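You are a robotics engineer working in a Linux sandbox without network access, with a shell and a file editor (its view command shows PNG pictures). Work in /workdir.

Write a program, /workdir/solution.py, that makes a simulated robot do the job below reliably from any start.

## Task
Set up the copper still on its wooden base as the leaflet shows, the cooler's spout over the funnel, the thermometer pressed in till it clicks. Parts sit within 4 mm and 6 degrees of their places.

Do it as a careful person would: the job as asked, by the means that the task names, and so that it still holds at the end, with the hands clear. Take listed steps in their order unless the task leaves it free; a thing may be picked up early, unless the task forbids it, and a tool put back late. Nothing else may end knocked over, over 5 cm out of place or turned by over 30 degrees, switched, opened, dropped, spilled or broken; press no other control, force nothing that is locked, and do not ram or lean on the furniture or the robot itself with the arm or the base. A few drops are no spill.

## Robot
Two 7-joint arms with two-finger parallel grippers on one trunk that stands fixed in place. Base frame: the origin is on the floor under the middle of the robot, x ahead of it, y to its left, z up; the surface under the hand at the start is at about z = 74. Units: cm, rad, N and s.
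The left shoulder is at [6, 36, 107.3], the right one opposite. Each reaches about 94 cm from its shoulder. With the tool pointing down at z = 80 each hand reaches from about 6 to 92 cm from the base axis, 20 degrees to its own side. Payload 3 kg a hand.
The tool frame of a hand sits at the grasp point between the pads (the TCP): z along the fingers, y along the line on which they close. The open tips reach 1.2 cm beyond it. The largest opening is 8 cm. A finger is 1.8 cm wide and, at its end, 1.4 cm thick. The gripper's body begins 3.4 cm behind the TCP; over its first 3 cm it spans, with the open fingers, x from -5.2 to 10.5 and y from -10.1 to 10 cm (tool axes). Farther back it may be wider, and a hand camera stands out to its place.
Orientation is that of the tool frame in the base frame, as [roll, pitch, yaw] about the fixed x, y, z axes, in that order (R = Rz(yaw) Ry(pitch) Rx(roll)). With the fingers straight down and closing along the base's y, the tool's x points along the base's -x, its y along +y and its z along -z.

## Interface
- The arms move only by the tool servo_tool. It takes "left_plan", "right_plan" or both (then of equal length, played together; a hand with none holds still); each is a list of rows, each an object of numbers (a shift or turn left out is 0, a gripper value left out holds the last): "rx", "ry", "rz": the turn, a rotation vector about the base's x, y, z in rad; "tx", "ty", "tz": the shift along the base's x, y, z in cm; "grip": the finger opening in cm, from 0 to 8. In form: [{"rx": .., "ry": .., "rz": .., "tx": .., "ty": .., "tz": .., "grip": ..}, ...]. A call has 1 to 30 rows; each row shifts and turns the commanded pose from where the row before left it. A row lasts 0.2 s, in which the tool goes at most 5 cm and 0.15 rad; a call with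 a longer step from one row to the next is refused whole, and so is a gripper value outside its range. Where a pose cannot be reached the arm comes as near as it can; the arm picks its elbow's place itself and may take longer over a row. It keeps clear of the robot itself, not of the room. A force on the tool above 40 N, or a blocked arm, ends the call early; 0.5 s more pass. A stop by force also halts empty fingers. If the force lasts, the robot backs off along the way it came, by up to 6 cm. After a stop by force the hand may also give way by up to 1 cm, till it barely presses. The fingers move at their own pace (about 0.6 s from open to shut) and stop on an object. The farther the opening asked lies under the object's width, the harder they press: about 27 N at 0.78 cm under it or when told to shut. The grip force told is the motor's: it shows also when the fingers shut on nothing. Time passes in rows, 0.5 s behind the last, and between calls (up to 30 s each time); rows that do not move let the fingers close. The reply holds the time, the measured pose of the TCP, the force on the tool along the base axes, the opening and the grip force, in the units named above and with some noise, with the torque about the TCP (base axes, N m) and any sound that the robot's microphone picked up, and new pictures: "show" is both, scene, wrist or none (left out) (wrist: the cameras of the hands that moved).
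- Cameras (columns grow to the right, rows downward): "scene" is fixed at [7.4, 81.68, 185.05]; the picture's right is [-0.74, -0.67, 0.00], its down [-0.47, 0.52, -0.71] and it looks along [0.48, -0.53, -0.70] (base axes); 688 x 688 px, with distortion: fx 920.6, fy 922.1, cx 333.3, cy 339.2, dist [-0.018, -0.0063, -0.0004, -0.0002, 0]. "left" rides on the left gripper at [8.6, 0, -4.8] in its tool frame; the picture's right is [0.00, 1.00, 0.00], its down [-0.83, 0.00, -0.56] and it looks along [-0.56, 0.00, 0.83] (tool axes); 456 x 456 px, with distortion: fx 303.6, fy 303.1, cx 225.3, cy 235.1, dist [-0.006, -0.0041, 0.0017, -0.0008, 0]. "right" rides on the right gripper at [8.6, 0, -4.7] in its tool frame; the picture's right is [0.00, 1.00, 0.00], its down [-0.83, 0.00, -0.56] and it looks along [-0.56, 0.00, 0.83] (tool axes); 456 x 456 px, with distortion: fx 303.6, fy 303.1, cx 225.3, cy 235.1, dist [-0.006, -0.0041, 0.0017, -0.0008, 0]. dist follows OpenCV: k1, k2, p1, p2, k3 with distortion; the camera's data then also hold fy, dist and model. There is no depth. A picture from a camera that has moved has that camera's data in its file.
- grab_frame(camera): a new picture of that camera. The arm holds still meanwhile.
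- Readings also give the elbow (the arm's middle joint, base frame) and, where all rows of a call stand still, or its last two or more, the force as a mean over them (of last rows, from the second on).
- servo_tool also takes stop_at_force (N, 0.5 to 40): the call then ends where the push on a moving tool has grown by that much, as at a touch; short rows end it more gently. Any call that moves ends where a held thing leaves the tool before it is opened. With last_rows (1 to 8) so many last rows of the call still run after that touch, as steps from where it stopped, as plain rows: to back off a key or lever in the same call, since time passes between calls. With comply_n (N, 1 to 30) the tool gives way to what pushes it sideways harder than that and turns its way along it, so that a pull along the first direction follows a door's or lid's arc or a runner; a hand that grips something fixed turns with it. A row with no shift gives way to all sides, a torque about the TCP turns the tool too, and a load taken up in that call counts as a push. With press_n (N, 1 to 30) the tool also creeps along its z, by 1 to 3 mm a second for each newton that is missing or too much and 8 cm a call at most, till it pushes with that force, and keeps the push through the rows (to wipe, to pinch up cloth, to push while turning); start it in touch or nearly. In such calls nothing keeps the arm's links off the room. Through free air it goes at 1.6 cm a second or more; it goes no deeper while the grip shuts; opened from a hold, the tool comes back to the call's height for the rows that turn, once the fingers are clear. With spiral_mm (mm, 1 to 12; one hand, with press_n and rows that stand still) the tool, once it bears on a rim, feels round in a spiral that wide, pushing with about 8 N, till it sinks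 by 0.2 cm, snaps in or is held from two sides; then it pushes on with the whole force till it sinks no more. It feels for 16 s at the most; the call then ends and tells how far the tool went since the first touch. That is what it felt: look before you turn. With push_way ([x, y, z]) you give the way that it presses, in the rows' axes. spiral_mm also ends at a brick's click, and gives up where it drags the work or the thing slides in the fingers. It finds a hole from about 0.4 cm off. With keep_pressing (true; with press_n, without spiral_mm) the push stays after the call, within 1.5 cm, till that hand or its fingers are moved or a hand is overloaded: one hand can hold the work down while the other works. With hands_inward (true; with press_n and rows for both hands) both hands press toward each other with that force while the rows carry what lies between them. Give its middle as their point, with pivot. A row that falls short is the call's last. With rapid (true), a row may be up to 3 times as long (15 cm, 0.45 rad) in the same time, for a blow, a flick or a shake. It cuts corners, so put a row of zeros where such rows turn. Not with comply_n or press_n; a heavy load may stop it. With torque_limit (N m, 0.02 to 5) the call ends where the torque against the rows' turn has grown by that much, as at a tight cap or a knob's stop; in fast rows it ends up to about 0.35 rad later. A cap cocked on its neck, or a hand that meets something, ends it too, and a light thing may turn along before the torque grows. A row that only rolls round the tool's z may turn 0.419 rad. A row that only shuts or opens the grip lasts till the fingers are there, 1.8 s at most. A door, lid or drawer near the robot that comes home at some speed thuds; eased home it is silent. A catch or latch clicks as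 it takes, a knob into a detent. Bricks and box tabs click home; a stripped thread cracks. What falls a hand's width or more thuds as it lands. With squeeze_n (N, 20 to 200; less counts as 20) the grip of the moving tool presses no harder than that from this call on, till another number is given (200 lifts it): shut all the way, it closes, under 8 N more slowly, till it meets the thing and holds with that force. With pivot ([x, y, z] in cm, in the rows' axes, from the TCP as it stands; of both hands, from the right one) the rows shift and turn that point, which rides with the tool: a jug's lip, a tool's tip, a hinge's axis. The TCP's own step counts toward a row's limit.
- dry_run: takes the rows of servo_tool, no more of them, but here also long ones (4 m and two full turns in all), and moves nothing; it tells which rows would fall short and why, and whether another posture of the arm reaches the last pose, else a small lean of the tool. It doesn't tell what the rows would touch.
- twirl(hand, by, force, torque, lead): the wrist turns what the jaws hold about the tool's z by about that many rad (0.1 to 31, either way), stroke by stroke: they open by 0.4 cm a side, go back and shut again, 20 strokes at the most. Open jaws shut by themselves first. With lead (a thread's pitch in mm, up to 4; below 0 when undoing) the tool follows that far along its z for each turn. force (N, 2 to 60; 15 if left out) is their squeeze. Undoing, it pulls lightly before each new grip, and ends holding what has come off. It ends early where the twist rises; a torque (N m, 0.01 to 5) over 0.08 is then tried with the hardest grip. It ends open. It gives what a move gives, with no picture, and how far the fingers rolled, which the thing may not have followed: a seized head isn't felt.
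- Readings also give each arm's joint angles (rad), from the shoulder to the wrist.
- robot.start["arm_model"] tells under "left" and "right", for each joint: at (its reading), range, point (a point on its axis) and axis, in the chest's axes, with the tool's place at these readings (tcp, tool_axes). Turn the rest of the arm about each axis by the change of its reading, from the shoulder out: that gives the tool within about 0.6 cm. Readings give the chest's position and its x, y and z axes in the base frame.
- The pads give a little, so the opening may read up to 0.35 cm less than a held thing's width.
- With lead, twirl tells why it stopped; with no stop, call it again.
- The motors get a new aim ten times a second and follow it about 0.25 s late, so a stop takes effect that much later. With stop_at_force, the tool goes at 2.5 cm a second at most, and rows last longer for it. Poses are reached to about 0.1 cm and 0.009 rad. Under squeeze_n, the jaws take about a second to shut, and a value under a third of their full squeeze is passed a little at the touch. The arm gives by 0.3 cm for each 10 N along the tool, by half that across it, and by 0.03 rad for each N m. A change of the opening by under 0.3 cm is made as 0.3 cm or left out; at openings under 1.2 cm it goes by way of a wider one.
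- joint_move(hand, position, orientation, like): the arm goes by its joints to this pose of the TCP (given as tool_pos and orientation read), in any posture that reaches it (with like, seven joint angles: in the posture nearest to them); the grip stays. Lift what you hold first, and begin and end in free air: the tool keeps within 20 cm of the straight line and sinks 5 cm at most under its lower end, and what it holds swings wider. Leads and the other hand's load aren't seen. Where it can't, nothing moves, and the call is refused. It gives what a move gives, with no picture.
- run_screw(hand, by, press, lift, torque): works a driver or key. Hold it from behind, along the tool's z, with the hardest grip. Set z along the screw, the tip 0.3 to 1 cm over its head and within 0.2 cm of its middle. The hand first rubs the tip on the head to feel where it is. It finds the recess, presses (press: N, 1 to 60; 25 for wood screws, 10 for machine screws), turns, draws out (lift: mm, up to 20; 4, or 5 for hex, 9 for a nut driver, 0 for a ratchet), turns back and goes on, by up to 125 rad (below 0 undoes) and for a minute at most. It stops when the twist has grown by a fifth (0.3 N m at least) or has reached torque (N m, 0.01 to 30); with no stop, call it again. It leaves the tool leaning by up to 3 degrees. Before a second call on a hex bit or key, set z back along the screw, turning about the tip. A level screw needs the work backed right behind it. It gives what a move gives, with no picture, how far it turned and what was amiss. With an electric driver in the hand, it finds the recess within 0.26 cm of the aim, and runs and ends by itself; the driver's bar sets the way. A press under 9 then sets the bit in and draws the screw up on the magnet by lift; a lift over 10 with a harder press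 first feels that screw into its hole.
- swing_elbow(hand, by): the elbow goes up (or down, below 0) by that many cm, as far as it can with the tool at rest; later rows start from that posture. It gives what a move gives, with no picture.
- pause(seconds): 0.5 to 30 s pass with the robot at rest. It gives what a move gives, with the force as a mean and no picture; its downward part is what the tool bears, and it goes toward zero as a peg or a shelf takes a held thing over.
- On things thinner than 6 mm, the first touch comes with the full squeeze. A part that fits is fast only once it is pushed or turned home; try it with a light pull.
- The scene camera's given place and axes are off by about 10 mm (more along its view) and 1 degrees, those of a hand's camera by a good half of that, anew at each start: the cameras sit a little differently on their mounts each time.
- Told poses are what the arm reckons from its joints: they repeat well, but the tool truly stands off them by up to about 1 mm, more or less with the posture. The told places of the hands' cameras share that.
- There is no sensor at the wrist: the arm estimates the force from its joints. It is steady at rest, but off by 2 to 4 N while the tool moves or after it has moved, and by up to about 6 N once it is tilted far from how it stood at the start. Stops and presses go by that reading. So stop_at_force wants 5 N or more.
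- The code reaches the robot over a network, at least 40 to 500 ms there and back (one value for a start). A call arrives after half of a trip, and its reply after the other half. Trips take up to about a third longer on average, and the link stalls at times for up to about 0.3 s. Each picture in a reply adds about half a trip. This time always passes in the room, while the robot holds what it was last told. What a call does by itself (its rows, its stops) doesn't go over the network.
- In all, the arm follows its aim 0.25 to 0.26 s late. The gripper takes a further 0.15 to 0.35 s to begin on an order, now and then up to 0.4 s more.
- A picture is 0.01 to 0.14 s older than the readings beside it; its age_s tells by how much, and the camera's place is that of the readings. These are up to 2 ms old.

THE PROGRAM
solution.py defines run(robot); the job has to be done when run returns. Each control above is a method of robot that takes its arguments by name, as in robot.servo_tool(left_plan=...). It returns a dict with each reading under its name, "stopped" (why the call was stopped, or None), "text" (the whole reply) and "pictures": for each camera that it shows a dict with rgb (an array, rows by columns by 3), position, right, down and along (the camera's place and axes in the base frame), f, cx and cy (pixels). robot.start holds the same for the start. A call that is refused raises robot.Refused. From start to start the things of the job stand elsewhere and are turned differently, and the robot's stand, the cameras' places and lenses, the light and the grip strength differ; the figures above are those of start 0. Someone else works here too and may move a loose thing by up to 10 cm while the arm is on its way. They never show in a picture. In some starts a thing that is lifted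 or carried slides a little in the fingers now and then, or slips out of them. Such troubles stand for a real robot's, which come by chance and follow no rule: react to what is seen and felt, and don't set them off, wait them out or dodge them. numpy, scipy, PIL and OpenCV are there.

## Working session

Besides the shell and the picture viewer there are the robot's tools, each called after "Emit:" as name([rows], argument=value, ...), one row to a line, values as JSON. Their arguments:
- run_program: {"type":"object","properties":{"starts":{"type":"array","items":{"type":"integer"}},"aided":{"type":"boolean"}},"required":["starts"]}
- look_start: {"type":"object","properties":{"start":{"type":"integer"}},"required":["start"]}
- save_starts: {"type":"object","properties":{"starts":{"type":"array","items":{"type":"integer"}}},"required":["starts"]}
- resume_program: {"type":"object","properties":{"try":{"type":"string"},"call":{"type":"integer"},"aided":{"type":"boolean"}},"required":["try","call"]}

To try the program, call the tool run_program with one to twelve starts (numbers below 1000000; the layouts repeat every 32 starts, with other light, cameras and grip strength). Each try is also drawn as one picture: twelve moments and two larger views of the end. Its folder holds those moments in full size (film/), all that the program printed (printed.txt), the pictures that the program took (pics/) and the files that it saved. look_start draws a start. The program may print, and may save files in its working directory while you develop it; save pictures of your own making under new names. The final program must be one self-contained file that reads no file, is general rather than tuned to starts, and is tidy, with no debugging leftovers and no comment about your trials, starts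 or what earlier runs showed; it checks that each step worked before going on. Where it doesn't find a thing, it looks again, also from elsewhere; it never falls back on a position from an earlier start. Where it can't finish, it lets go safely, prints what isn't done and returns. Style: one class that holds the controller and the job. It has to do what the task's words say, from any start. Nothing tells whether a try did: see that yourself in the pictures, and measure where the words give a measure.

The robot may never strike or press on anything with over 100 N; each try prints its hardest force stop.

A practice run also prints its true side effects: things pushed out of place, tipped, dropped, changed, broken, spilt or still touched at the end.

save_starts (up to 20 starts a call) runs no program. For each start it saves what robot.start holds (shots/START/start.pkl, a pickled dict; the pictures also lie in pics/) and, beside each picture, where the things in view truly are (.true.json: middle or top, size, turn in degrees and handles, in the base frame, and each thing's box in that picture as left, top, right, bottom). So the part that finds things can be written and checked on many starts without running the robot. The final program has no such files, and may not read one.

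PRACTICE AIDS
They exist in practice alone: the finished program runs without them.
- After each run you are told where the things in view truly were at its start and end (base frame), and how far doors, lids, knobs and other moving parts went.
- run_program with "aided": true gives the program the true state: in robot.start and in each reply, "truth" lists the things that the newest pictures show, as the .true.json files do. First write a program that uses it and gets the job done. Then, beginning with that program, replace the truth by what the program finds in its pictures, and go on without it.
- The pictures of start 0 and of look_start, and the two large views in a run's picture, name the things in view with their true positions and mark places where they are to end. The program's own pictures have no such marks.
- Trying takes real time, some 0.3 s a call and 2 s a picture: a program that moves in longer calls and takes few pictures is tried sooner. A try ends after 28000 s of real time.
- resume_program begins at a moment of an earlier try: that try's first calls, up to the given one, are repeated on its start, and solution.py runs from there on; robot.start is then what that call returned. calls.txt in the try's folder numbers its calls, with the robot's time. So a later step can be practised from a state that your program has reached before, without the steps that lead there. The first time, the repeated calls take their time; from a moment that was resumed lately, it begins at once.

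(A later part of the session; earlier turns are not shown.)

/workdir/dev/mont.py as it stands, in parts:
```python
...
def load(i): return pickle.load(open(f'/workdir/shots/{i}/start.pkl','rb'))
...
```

View /workdir/dev/m_scene0.png

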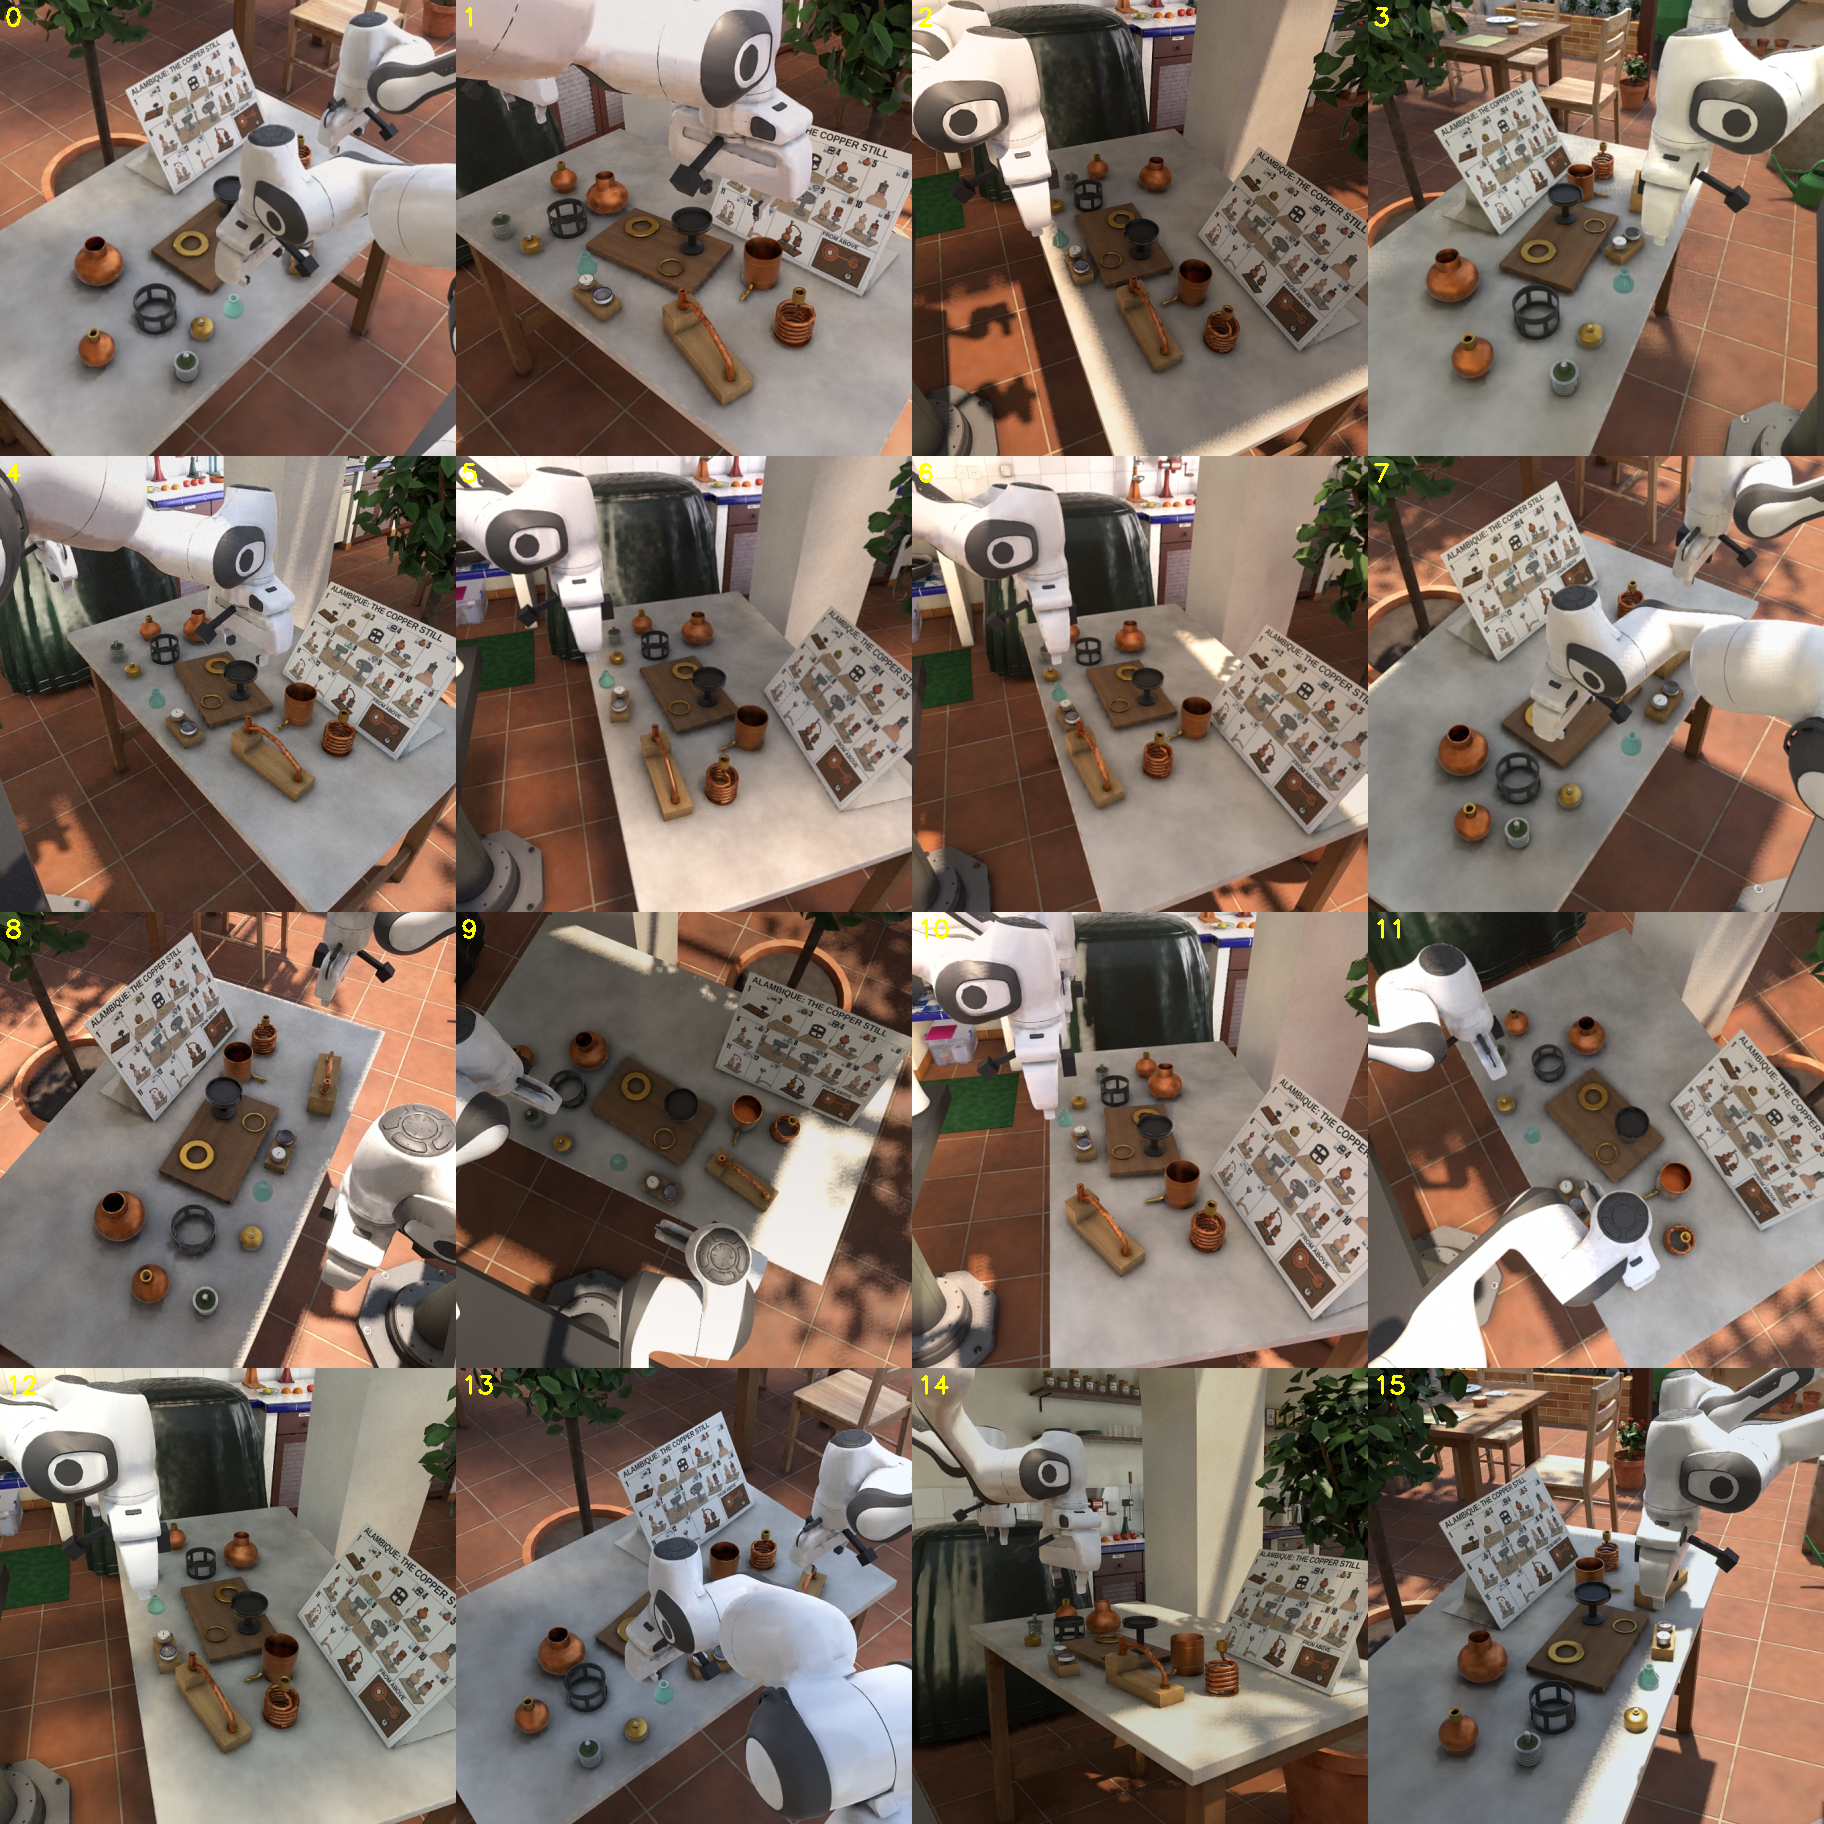

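View /workdir/dev/m_scene1.png

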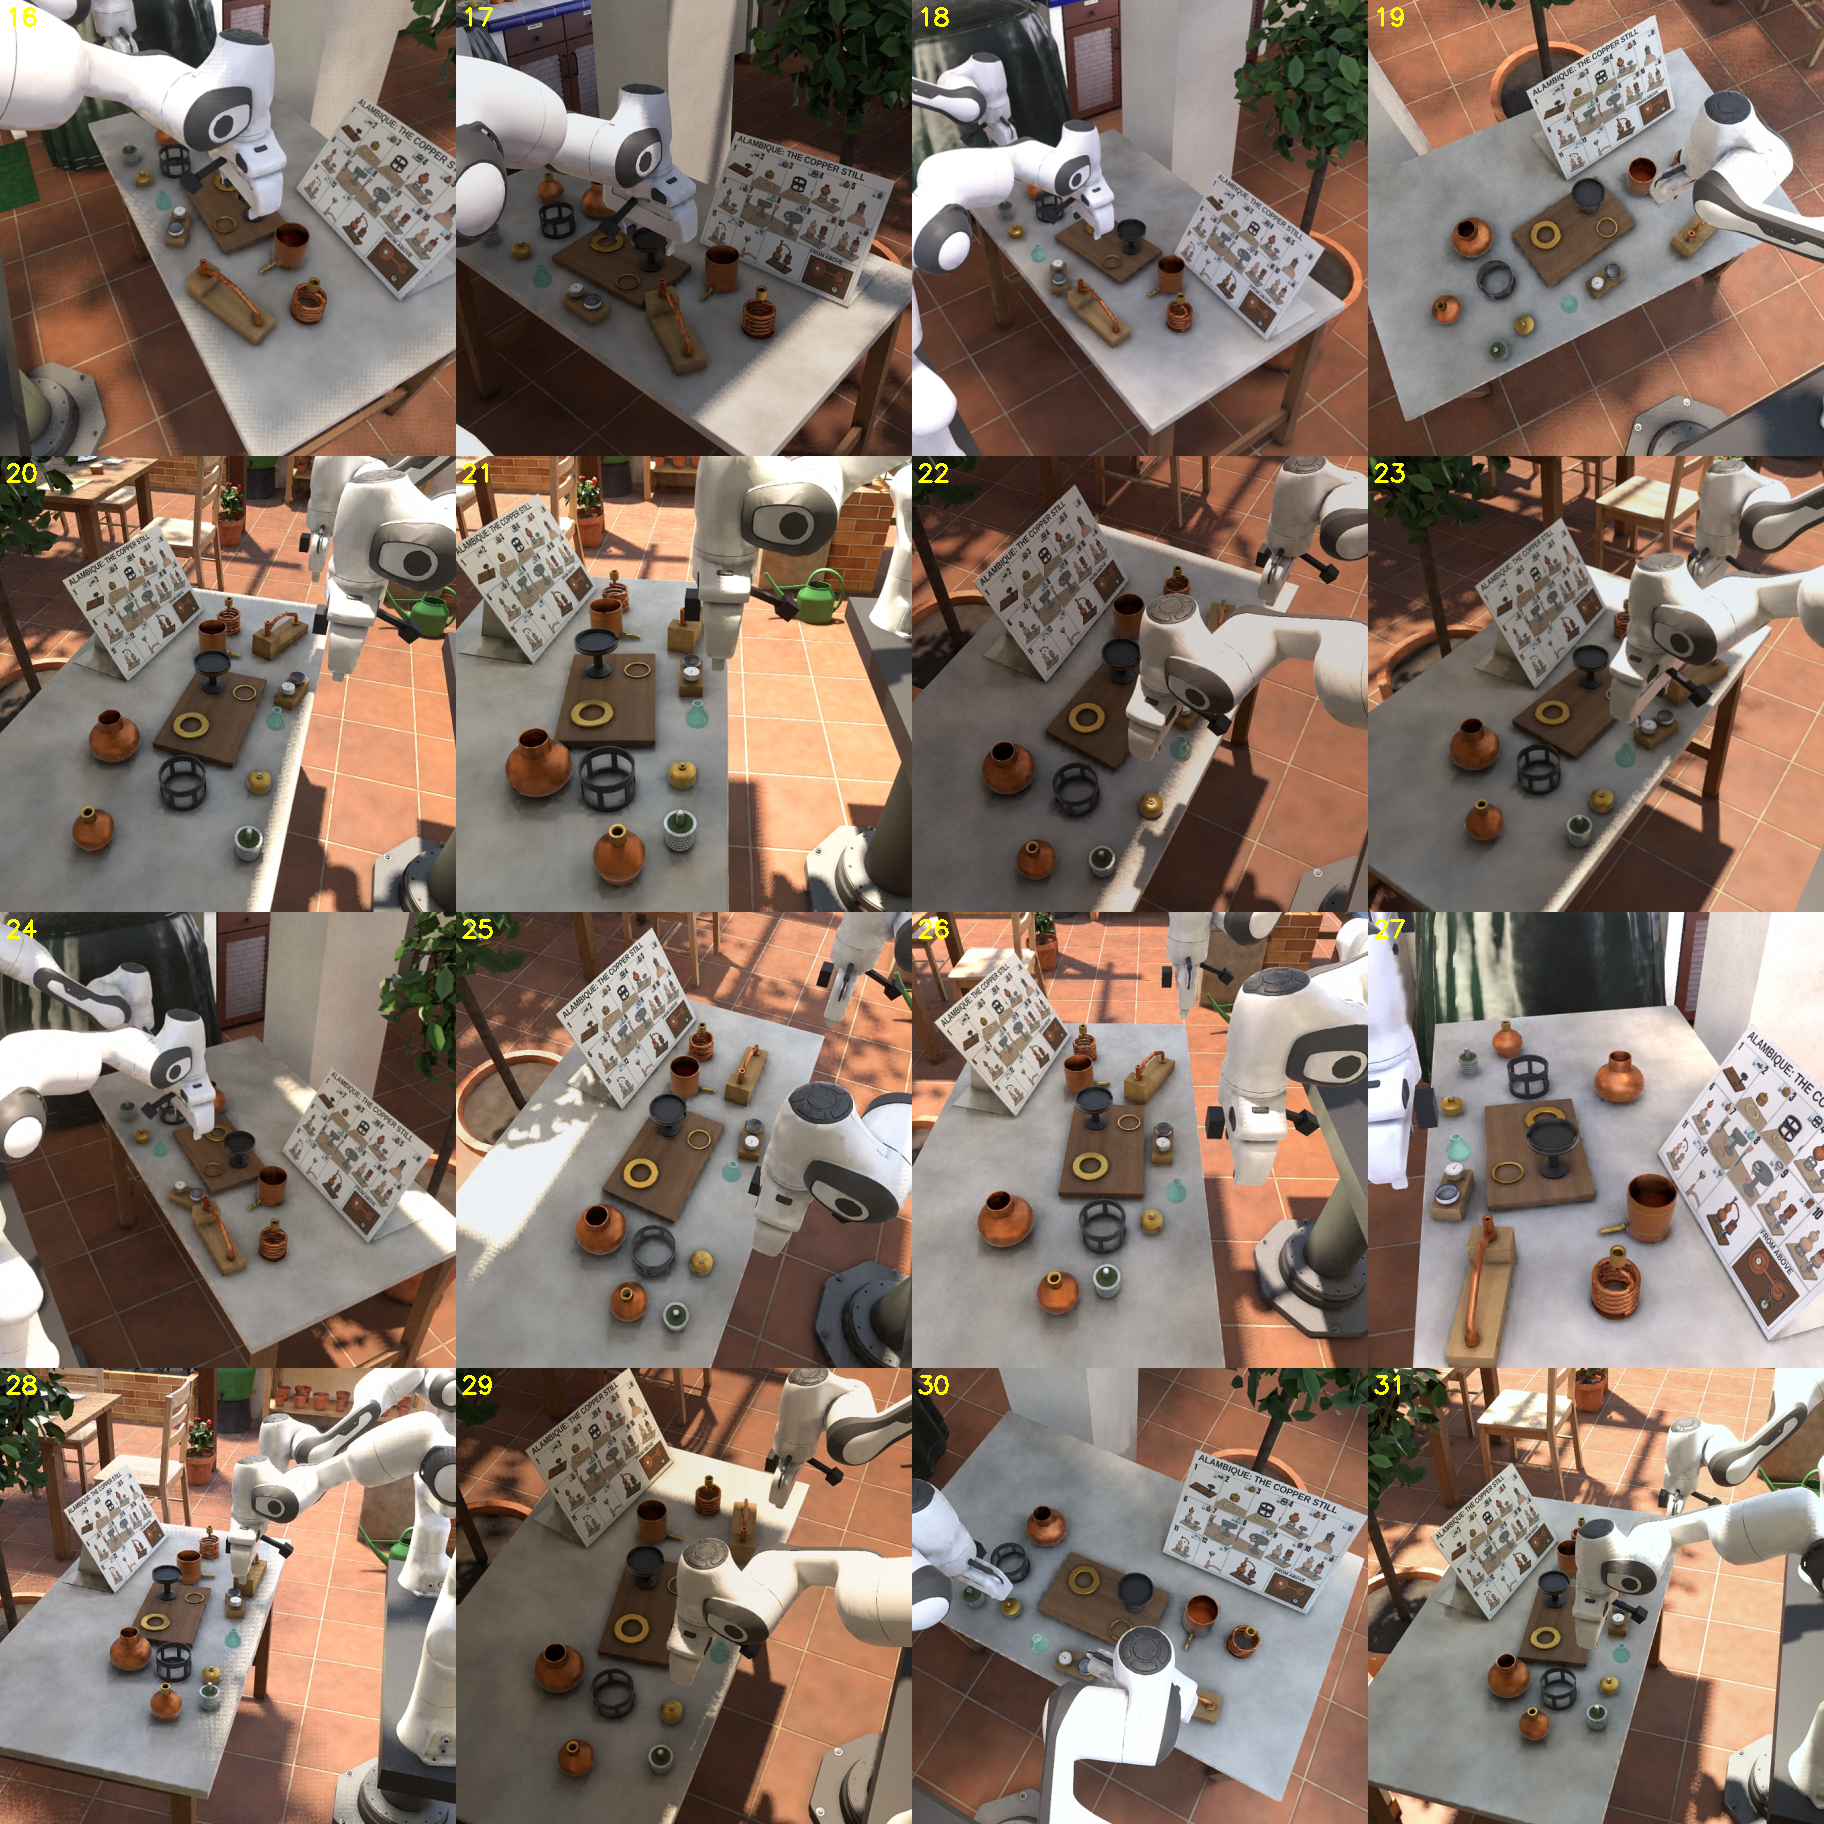

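```bash
cd /workdir; cat > dev/base.py <<'E'
import numpy as np, cv2, pickle, time
from scipy.spatial.transform import Rotation as Rot
DOWN=np.diag([-1.,1,-1])
def Rz(a): return Rot.from_rotvec([0,0,a]).as_matrix()
def Ry(a): return Rot.from_rotvec([0,a,0]).as_matrix()
def Rx(a): return Rot.from_rotvec([a,0,0]).as_matrix()
CAM=np.array([8.6,0,-4.75]); ALONG=np.array([-0.5625,0,0.8268])
class Dev:
    def __init__(s,robot):
        s.r=robot; s.last=dict(robot.start); s.log=[]
    def pose(s,h):
        return np.array(s.last[h+'_tool_pos'],float), Rot.from_euler('xyz',s.last[h+'_orientation']).as_matrix()
    def servo(s,**kw):
        r=s.r.servo_tool(**kw); s.last.update(r)
        if r['stopped']: print('STOP',r['stopped'])
        return r
    def move(s,h,p=None,R=None,grip=None,step=4.,turn=.13,**kw):
        p0,R0=s.pose(h)
        p=p0 if p is None else np.array(p,float); R=R0 if R is None else R
        d=p-p0; w=Rot.from_matrix(R@R0.T).as_rotvec()
        n=max(1,int(np.ceil(max(np.linalg.norm(d)/step,np.linalg.norm(w)/turn))))
        row=dict(zip(['tx','ty','tz','rx','ry','rz'],map(float,np.r_[d,w]/n)))
        if grip is not None: row['grip']=grip
        while n>0:
            k=min(n,30); n-=k
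            r=s.servo(**{h+'_plan':[row]*k},**kw)
            if r['stopped']: break
        p1,R1=s.pose(h)
        print(h,'move',np.round(p,2),'err',np.round(p1-p,2),np.round(Rot.from_matrix(R1@R.T).as_rotvec(),3),'F',s.last[h+'_force'],'w',s.last[h+'_gripper_width'],'t',s.last['time_s'])
        return r
    def snap(s,h,tag=''):
        r=s.r.grab_frame(camera=h); s.last.update(r)
        e=dict(tag=tag,hand=h,pic=r['pictures'][h],truth=r.get('truth'),read={k:v for k,v in s.last.items() if k not in('pictures','truth','text','arm_model')})
        s.log.append(e); return e
    def view(s,h,target,dist,yaw=0,pitch=0):
        R=Rz(yaw)@Ry(pitch)@DOWN
        cam=np.array(target)-dist*(R@ALONG)
        return cam-R@CAM,R
    def save(s,name='log.pkl'):
        pickle.dump(s.log,open(name,'wb'))
    def truth(s,name):
        t=s.last['truth']
        if isinstance(t,dict): t=t.get('things',t)
        return [x for x in t if x['name']==name][0]
E
cat dev/base.py > solution.py; cat >> solution.py <<'E'
def run(robot):
    d=Dev(robot)
    print(robot.start['truth'])
    h='right'
    d.move(h,[62,-18,108],DOWN)
    e=d.snap(h); 
    r=robot.grab_frame(camera=h); print({k:v for k,v in r.items() if k not in('pictures','truth')})
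    for z,x in ((94,104),(83,99)):
        for y in (-3,-14,-25):
            p,R=d.view(h,[x,y,z+1],19,0,-0.35 if z>90 else -0.1)
            d.move(h,p,R); d.snap(h)
    d.move(h,[62,-18,108],DOWN)
    d.save()
E
```

```text
(no output)
```

Emit:
run_program(starts=[0], aided=true)

```text
start 0: the program ran to its end; ended at 11 s after 16 calls; force stops 0; side effects: none; picture: runs/004_start0/film.png
truly, at the start (base frame, cm): still base middle [78.9, 3.4, 79.2], turned -88.0 degrees; spirit burner middle [63.1, 26.4, 75.9], turned -73.0 degrees; stove ring middle [73.0, 30.5, 77.1], turned -84.0 degrees; copper pot middle [92.3, 30.7, 78.9], turned -114.0 degrees; rosemary sieve middle [58.2, 35.9, 77.4], turned -110.0 degrees; copper dome middle [74.4, 45.8, 78.3], turned -64.0 degrees; small flask middle [61.8, 17.6, 76.3], turned -87.0 degrees; small funnel middle [61.5, -6.9, 77.3], turned -56.0 degrees; copper cooler middle [81.6, -19.9, 78.2], turned -91.0 degrees; copper coil middle [81.9, -31.3, 79.6], turned -97.0 degrees; swan neck pipe middle [66.9, -29.5, 80.2], turned -87.0 degrees; thermometer middle [58.4, -2.5, 77.1], turned -56.0 degrees; pipe holder middle [66.9, -29.5, 77.3], turned -87.0 degrees; drilled block middle [59.9, -4.7, 75.5], turned -56.0 degrees
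truly, at the end (base frame, cm): still base middle [78.9, 3.4, 79.2], turned -88.0 degrees; spirit burner middle [63.1, 26.4, 75.9], turned -73.0 degrees; stove ring middle [73.0, 30.5, 77.1], turned -84.0 degrees; copper pot middle [92.3, 30.7, 78.9], turned -114.0 degrees; rosemary sieve middle [58.2, 35.9, 77.4], turned -110.0 degrees; copper dome middle [74.4, 45.8, 78.3], turned -64.0 degrees; small flask middle [61.8, 17.6, 76.3], turned -87.0 degrees; small funnel middle [61.5, -6.9, 77.3], turned -56.0 degrees; copper cooler middle [81.6, -19.9, 78.2], turned -91.0 degrees; copper coil middle [81.9, -31.3, 79.6], turned -97.0 degrees; swan neck pipe middle [66.9, -29.5, 80.2], turned -87.0 degrees; thermometer middle [58.4, -2.5, 77.1], turned -56.0 degrees; pipe holder middle [66.9, -29.5, 77.3], turned -87.0 degrees; drilled block middle [59.9, -4.7, 75.5], turned -56.0 degrees
6.2], 'yaw': -84.0, 'tilt': 0, 'foot_top_z': [74.0, 80.2]}, {'name': 'copper pot', 'centre': [92.3, 30.7, 78.9], 'size': [11.3, 11.3, 9.8], 'yaw': -114.0, 'tilt': 0, 'foot_top_z': [74.0, 83.8]}, {'name': 'rosemary sieve', 'centre': [58.2, 35.9, 77.4], 'size': [5.0, 5.0, 6.8], 'yaw': -110.0, 'tilt': 0, 'foot_top_z': [74.0, 80.8]}, {'name': 'copper dome', 'centre': [74.4, 45.8, 78.3], 'size': [7.7, 7.7, 8.6], 'yaw': -64.0, 'tilt': 0, 'foot_top_z': [74.0, 82.6]}, {'name': 'small flask', 'centre': [61.8, 17.6, 76.3], 'size': [4.8, 4.8, 4.7], 'yaw': -87.0, 'tilt': 0, 'foot_top_z': [74.0, 78.7]}, {'name': 'small funnel', 'centre': [61.5, -6.9, 77.3], 'size': [3.8, 3.6, 2.9], 'yaw': -56.0, 'tilt': 0, 'foot_top_z': [75.9, 78.8]}, {'name': 'copper cooler', 'centre': [81.6, -19.9, 78.2], 'size': [8.0, 12.7, 8.5], 'yaw': -91.0, 'tilt': 0, 'foot_top_z': [74.0, 82.5]}, {'name': 'copper coil', 'centre':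 [81.9, -31.3, 79.6], 'size': [7.2, 7.2, 11.2], 'yaw': -97.0, 'tilt': 0, 'foot_top_z': [74.0, 85.2]}, {'name': 'swan neck pipe', 'centre': [66.9, -29.5, 80.2], 'size': [17.1, 2.1, 9.2], 'yaw': -87.0, 'tilt': 0, 'foot_top_z': [75.6, 84.8]}, {'name': 'thermometer', 'centre': [58.4, -2.5, 77.1], 'size': [3.4, 3.4, 4.4], 'yaw': -56.0, 'tilt': 0, 'foot_top_z': [74.9, 79.3]}, {'name': 'pipe holder', 'centre': [66.9, -29.5, 77.3], 'size': [19.6, 6.4, 6.6], 'yaw': -87.0, 'tilt': 0, 'foot_top_z': [74.0, 80.6]}, {'name': 'drilled block', 'centre': [59.9, -4.7, 75.5], 'size': [10.0, 5.0, 3.0], 'yaw': -56.0, 'tilt': 0, 'foot_top_z': [74.0, 77.0]}]
right move [ 62. -18. 108.] err [-0.07 -0.02  0.01] [-0.001 -0.     0.001] F [0.1, -1.3, 1.1] w 8.02 t 1.0
{'stopped': None, 'text': 'taken', 'taken': ''}
right move [ 98.28  -3.   104.58] err [-14.23  -5.88   1.32] [-0.001  0.134  0.   ] F [-0.5, -0.9, 1.8] w 8.02 t 3.8
right move [ 98.28 -14.   104.58] err [-13.94   4.9    1.26] [0.007 0.128 0.001] F [0.4, -1.6, -1.1] w 8.02 t 4.8
right move [ 98.28 -25.   104.58] err [-13.67  15.35   1.18] [0.006 0.127 0.   ] F [-1.8, 0.8, 0.5] w 8.02 t 5.8
right move [95.83 -3.   94.7 ] err [-11.21  -6.63  10.93] [ 0.006 -0.122 -0.001] F [-1.1, 0.3, 1.6] w 8.02 t 6.7
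right move [ 95.83 -14.    94.7 ] err [-11.2    4.37  10.84] [ 0.006 -0.122 -0.001] F [-1.5, 0.0, 1.0] w 8.02 t 7.7
right move [ 95.83 -25.    94.7 ] err [-10.91  14.89  10.53] [ 0.007 -0.124 -0.   ] F [-1.0, -0.5, 2.4] w 8.02 t 8.6
right move [ 62. -18. 108.] err [-0.05  0.02 -0.02] [-0.002 -0.002  0.004] F [-1.3, -1.7, 1.2] w 8.02 t 11.4
```

```bash
cd /workdir; ls -R runs/004_start0 | head -60; cat runs/004_start0/calls.txt | cut -c1-400; cat > dev/sheet.py <<'E'
import sys,cv2,numpy as np,glob
out=sys.argv[1]; cols=int(sys.argv[2]); sc=float(sys.argv[3]); fs=sys.argv[4:]
ims=[]
for f in fs:
    im=cv2.imread(f); im=cv2.resize(im,(int(456*sc),int(456*sc)),interpolation=cv2.INTER_CUBIC if sc>1 else cv2.INTER_AREA)
    if 'scene' not in f and 'film' not in f: im=im[::-1,::-1].copy()
    cv2.putText(im,f.split('/')[-1][:-4],(5,18),0,0.55,(0,255,255),1); ims.append(im)
while len(ims)%cols: ims.append(np.zeros_like(ims[0]))
cv2.imwrite(out,np.vstack([np.hstack(ims[i:i+cols]) for i in range(0,len(ims),cols)]))
E
python3 dev/sheet.py dev/o.png 2 2 $(ls runs/004_start0/pics/*right.png | tail -2)
```

```text
runs/004_start0:
calls.txt
film
film.png
log.pkl
pics
printed.txt
solution.py

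runs/004_start0/film:
00_0s.png
01_0s.png
02_6s.png
03_6s.png
04_6s.png
05_6s.png
06_11s.png
07_11s.png
08_11s.png
09_11s.png
10_11s.png
11_11s.png

runs/004_start0/pics:
000_left.json
000_left.png
000_right.json
000_right.png
000_scene.json
000_scene.png
002_right.json
002_right.png
003_right.json
003_right.png
005_right.json
005_right.png
007_right.json
007_right.png
010_right.json
010_right.png
012_right.json
012_right.png
014_right.json
014_right.png
016_right.json
016_right.png
1 1.0 s servo_tool
2 1.1 s grab_frame
3 1.2 s grab_frame
4 3.8 s servo_tool
5 3.9 s grab_frame
6 4.8 s servo_tool
7 4.9 s grab_frame
8 5.8 s servo_tool
9 5.9 s grab_frame
10 6.7 s servo_tool
11 6.8 s grab_frame
12 7.7 s servo_tool
13 7.8 s grab_frame
14 8.6 s servo_tool
15 8.7 s grab_frame
16 11.4 s servo_tool
```

View /workdir/dev/o.png

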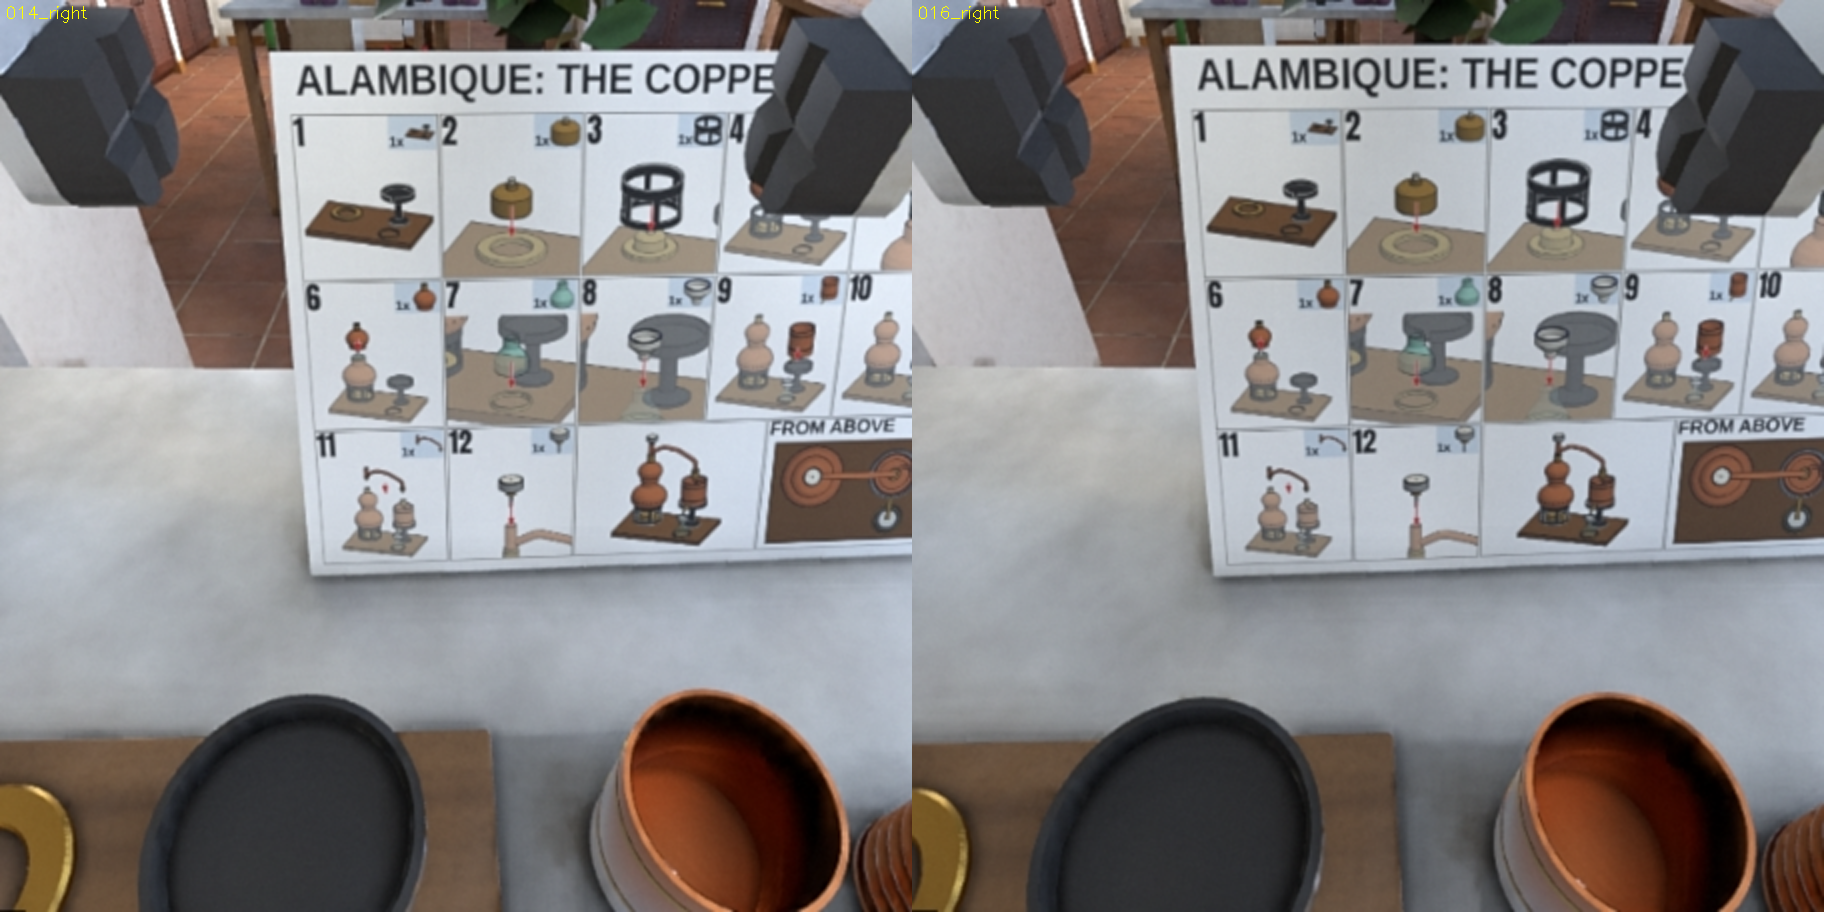

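```bash
cd /workdir; cat >> dev/base.py <<'E'
SH={'left':np.array([6,36,107.3]),'right':np.array([6,-36,107.3])}
def stretch(h,p,R):
    z=R[:,2]; f=np.array(p)-20.7*z; d=f-SH[h]; a=d@z; r=np.linalg.norm(d-a*z)
    return np.hypot(a,r-8.8)
def hand_low(p,R):
    pts=np.array([[x,y,z] for x in(-5.2,10.5) for y in(-10,10) for z in(-3.4,-6.4)]+[[0,0,1.2]])
    return (p+pts@R.T)[:,2].min()
E
cat dev/base.py > solution.py; cat >> solution.py <<'E'
def run(robot):
    d=Dev(robot)
    T={t['name']:t for t in robot.start['truth']} if isinstance(robot.start['truth'],list) else {t['name']:t for t in robot.start['truth']['things']}
    def tour(h,name,c,dist=19):
        for yaw,pitch in ((0,0),(0.9,-0.1),(-0.9,-0.1),(0,-0.5),(0,0.45)):
            for dd in np.arange(dist,dist+16,1.):
                p,R=d.view(h,c,dd,yaw,pitch)
                if hand_low(p,R)>86.5 and stretch(h,p,R)<71.0: break
            else:
                print('skip',name,yaw,pitch); continue
            p0,R0=d.pose(h)
            d.move(h,p,R); d.snap(h,name)
    d.move('right',[50,-35,105],DOWN)
    for n in ['small flask','spirit burner','rosemary sieve','copper dome','stove ring','copper pot']:
        tour('left',n,T[n]['centre'])
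    tour('left','base',[81,10,76])
    d.move('left',[50,35,105],DOWN)
    for n in ['swan neck pipe','copper coil','copper cooler','drilled block']:
        tour('right',n,T[n]['centre'])
    tour('right','base',[79,-5,80])
    d.move('right',[50,-35,105],DOWN)
    d.save()
E
```

```text
(no output)
```

Emit:
run_program(starts=[3], aided=true)

```text
start 3: the program ran to its end; ended at 151 s after 107 calls; force stops 0; side effects: none; picture: runs/005_start3/film.png
truly, at the start (base frame, cm): still base middle [78.5, 4.3, 79.2], turned -90.0 degrees; spirit burner middle [60.4, 28.3, 75.9], turned -73.0 degrees; stove ring middle [72.1, 28.9, 77.1], turned -97.0 degrees; copper pot middle [93.6, 28.4, 78.9], turned -78.0 degrees; rosemary sieve middle [60.5, 39.5, 77.4], turned -93.0 degrees; copper dome middle [77.4, 43.0, 78.3], turned -110.0 degrees; small flask middle [59.3, 12.1, 76.3], turned -110.0 degrees; small funnel middle [62.4, -2.0, 77.3], turned -107.0 degrees; copper cooler middle [81.7, -18.7, 78.2], turned -73.0 degrees; copper coil middle [82.7, -31.9, 79.6], turned -63.0 degrees; swan neck pipe middle [67.0, -26.0, 80.2], turned -76.0 degrees; thermometer middle [63.9, 3.2, 77.1], turned -107.0 degrees; pipe holder middle [67.0, -26.0, 77.3], turned -76.0 degrees; drilled block middle [63.2, 0.6, 75.5], turned -107.0 degrees
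truly, at the end (base frame, cm): still base middle [78.5, 4.3, 79.2], turned -90.0 degrees; spirit burner middle [60.4, 28.3, 75.9], turned -73.0 degrees; stove ring middle [72.1, 28.9, 77.1], turned -97.0 degrees; copper pot middle [93.6, 28.4, 78.9], turned -78.0 degrees; rosemary sieve middle [60.5, 39.5, 77.4], turned -93.0 degrees; copper dome middle [77.4, 43.0, 78.3], turned -110.0 degrees; small flask middle [59.3, 12.1, 76.3], turned -110.0 degrees; copper cooler middle [81.7, -18.7, 78.2], turned -73.0 degrees; copper coil middle [82.7, -31.9, 79.6], turned -63.0 degrees; swan neck pipe middle [67.0, -26.0, 80.2], turned -76.0 degrees; thermometer middle [63.9, 3.2, 77.1], turned -107.0 degrees; pipe holder middle [67.0, -26.0, 77.3], turned -76.0 degrees
003 -0.005  0.005] F [1.6, -0.1, -0.6] w 8.02 t 93.0
right move [ 65.03 -23.52  90.9 ] err [ 0.    0.14 -0.09] [-0.    -0.007 -0.007] F [-1.8, 0.6, -0.5] w 8.02 t 96.8
right move [ 59.91 -26.    88.82] err [-0.09 -0.07  0.02] [-0.005  0.004  0.004] F [-1.0, 0.2, -1.6] w 8.02 t 99.3
right move [ 69.89 -26.    90.98] err [-0.01  0.02  0.06] [ 0.003  0.002 -0.003] F [-0.9, 0.0, -0.7] w 8.02 t 102.2
right move [ 80.61 -31.9   90.56] err [-0.   -0.01 -0.04] [-0.002  0.003 -0.004] F [-1.0, 0.2, 0.4] w 8.02 t 104.0
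right move [ 80.73 -34.38  90.3 ] err [0.06 0.02 0.01] [ 0.    -0.005  0.001] F [0.5, 0.3, -0.5] w 8.02 t 106.3
right move [ 80.73 -29.42  90.3 ] err [ 0.07 -0.09  0.  ] [ 0.001 -0.009  0.   ] F [-1.4, -0.9, -0.4] w 8.02 t 110.1
right move [ 74.72 -31.9   88.67] err [-0.09  0.04  0.12] [-0.003 -0.001  0.002] F [-0.6, 0.6, 0.7] w 8.02 t 112.8
skip copper coil 0 0.45
right move [ 79.61 -18.7   89.16] err [ 0.18 -0.02  0.  ] [0.    0.007 0.001] F [-2.2, 0.8, 0.7] w 8.02 t 114.5
right move [ 79.73 -21.18  88.9 ] err [-0.07  0.03 -0.11] [-0.    -0.008 -0.   ] F [-0.3, 2.5, -0.1] w 8.02 t 116.9
right move [ 79.73 -16.22  88.9 ] err [-0.06 -0.05  0.01] [ 0.003 -0.005 -0.009] F [-0.6, -1.1, -0.4] w 8.02 t 120.6
right move [ 71.05 -18.7   88.64] err [-0.07  0.07  0.05] [0.001 0.003 0.007] F [-0.6, 0.8, -1.1] w 8.02 t 123.3
skip copper cooler 0 0.45
right move [59.99  0.6  88.11] err [ 0.05 -0.03  0.02] [-0.006 -0.002 -0.002] F [0.8, -1.1, 0.4] w 8.02 t 125.4
right move [60.43 -2.89 87.73] err [-0.02 -0.01 -0.05] [0.002 0.001 0.01 ] F [0.7, 0.3, -0.9] w 8.02 t 127.8
right move [60.43  4.09 87.73] err [ 0.01  0.09 -0.04] [-0.001  0.004 -0.01 ] F [-0.7, 0.7, -0.9] w 8.02 t 131.7
right move [47.21  0.6  88.68] err [ 0.01 -0.08 -0.04] [ 0.001 -0.001  0.006] F [0.9, 0.2, -1.7] w 8.02 t 134.3
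right move [65.79  0.6  88.25] err [-0.01  0.01 -0.04] [-0.    -0.001 -0.001] F [-0.4, 0.7, -0.8] w 8.02 t 137.1
right move [76.91 -5.   90.96] err [-0.02 -0.05  0.02] [-0.002  0.007 -0.007] F [-1.2, 0.0, -1.1] w 8.02 t 138.8
right move [77.03 -7.48 90.7 ] err [0.07 0.12 0.08] [ 0.005 -0.003  0.008] F [-0.1, 0.3, 0.3] w 8.02 t 141.4
right move [77.03 -2.52 90.7 ] err [-0.03 -0.01 -0.18] [ 0.001  0.002 -0.011] F [-0.3, 0.2, -1.1] w 8.02 t 145.2
right move [71.91 -5.   88.62] err [-0.04  0.04 -0.02] [-0.    -0.003  0.006] F [-0.1, -0.9, -0.9] w 8.02 t 148.0
skip base 0 0.45
right move [ 50. -35. 105.] err [-0.03  0.04 -0.04] [-0.     0.002  0.002] F [0.9, 0.4, -1.3] w 8.02 t 151.2
```

```bash
cd /workdir; cat > dev/lsheet.py <<'E'
import sys,cv2,numpy as np,pickle
L=pickle.load(open(sys.argv[1],'rb')); cols=int(sys.argv[2]); sc=float(sys.argv[3]); idx=eval(sys.argv[4]); crop=int(sys.argv[5]) if len(sys.argv)>5 else 0
ims=[]
for i in idx:
    if i>=len(L): continue
    im=L[i]['pic']['rgb'][::-1,::-1,::-1].copy()
    if crop: im=im[crop:-crop,crop:-crop]
    im=cv2.resize(im,None,fx=sc,fy=sc,interpolation=cv2.INTER_CUBIC if sc>1 else cv2.INTER_AREA)
    cv2.putText(im,f"{i} {L[i]['tag']}",(5,18),0,0.55,(0,255,255),1); ims.append(im)
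while len(ims)%cols: ims.append(np.zeros_like(ims[0]))
cv2.imwrite('/workdir/dev/o.png',np.vstack([np.hstack(ims[i:i+cols]) for i in range(0,len(ims),cols)]))
E
python3 dev/lsheet.py runs/005_start3/log.pkl 5 1.5 "range(0,20)" 100; cp dev/o.png dev/o1.png;python3 dev/lsheet.py runs/005_start3/log.pkl 4 1 "range(19,35)"; cp dev/o.png dev/o2.png; python3 dev/lsheet.py runs/005_start3/log.pkl 5 1 "range(35,60)" 40
```

```text
(no output)
```

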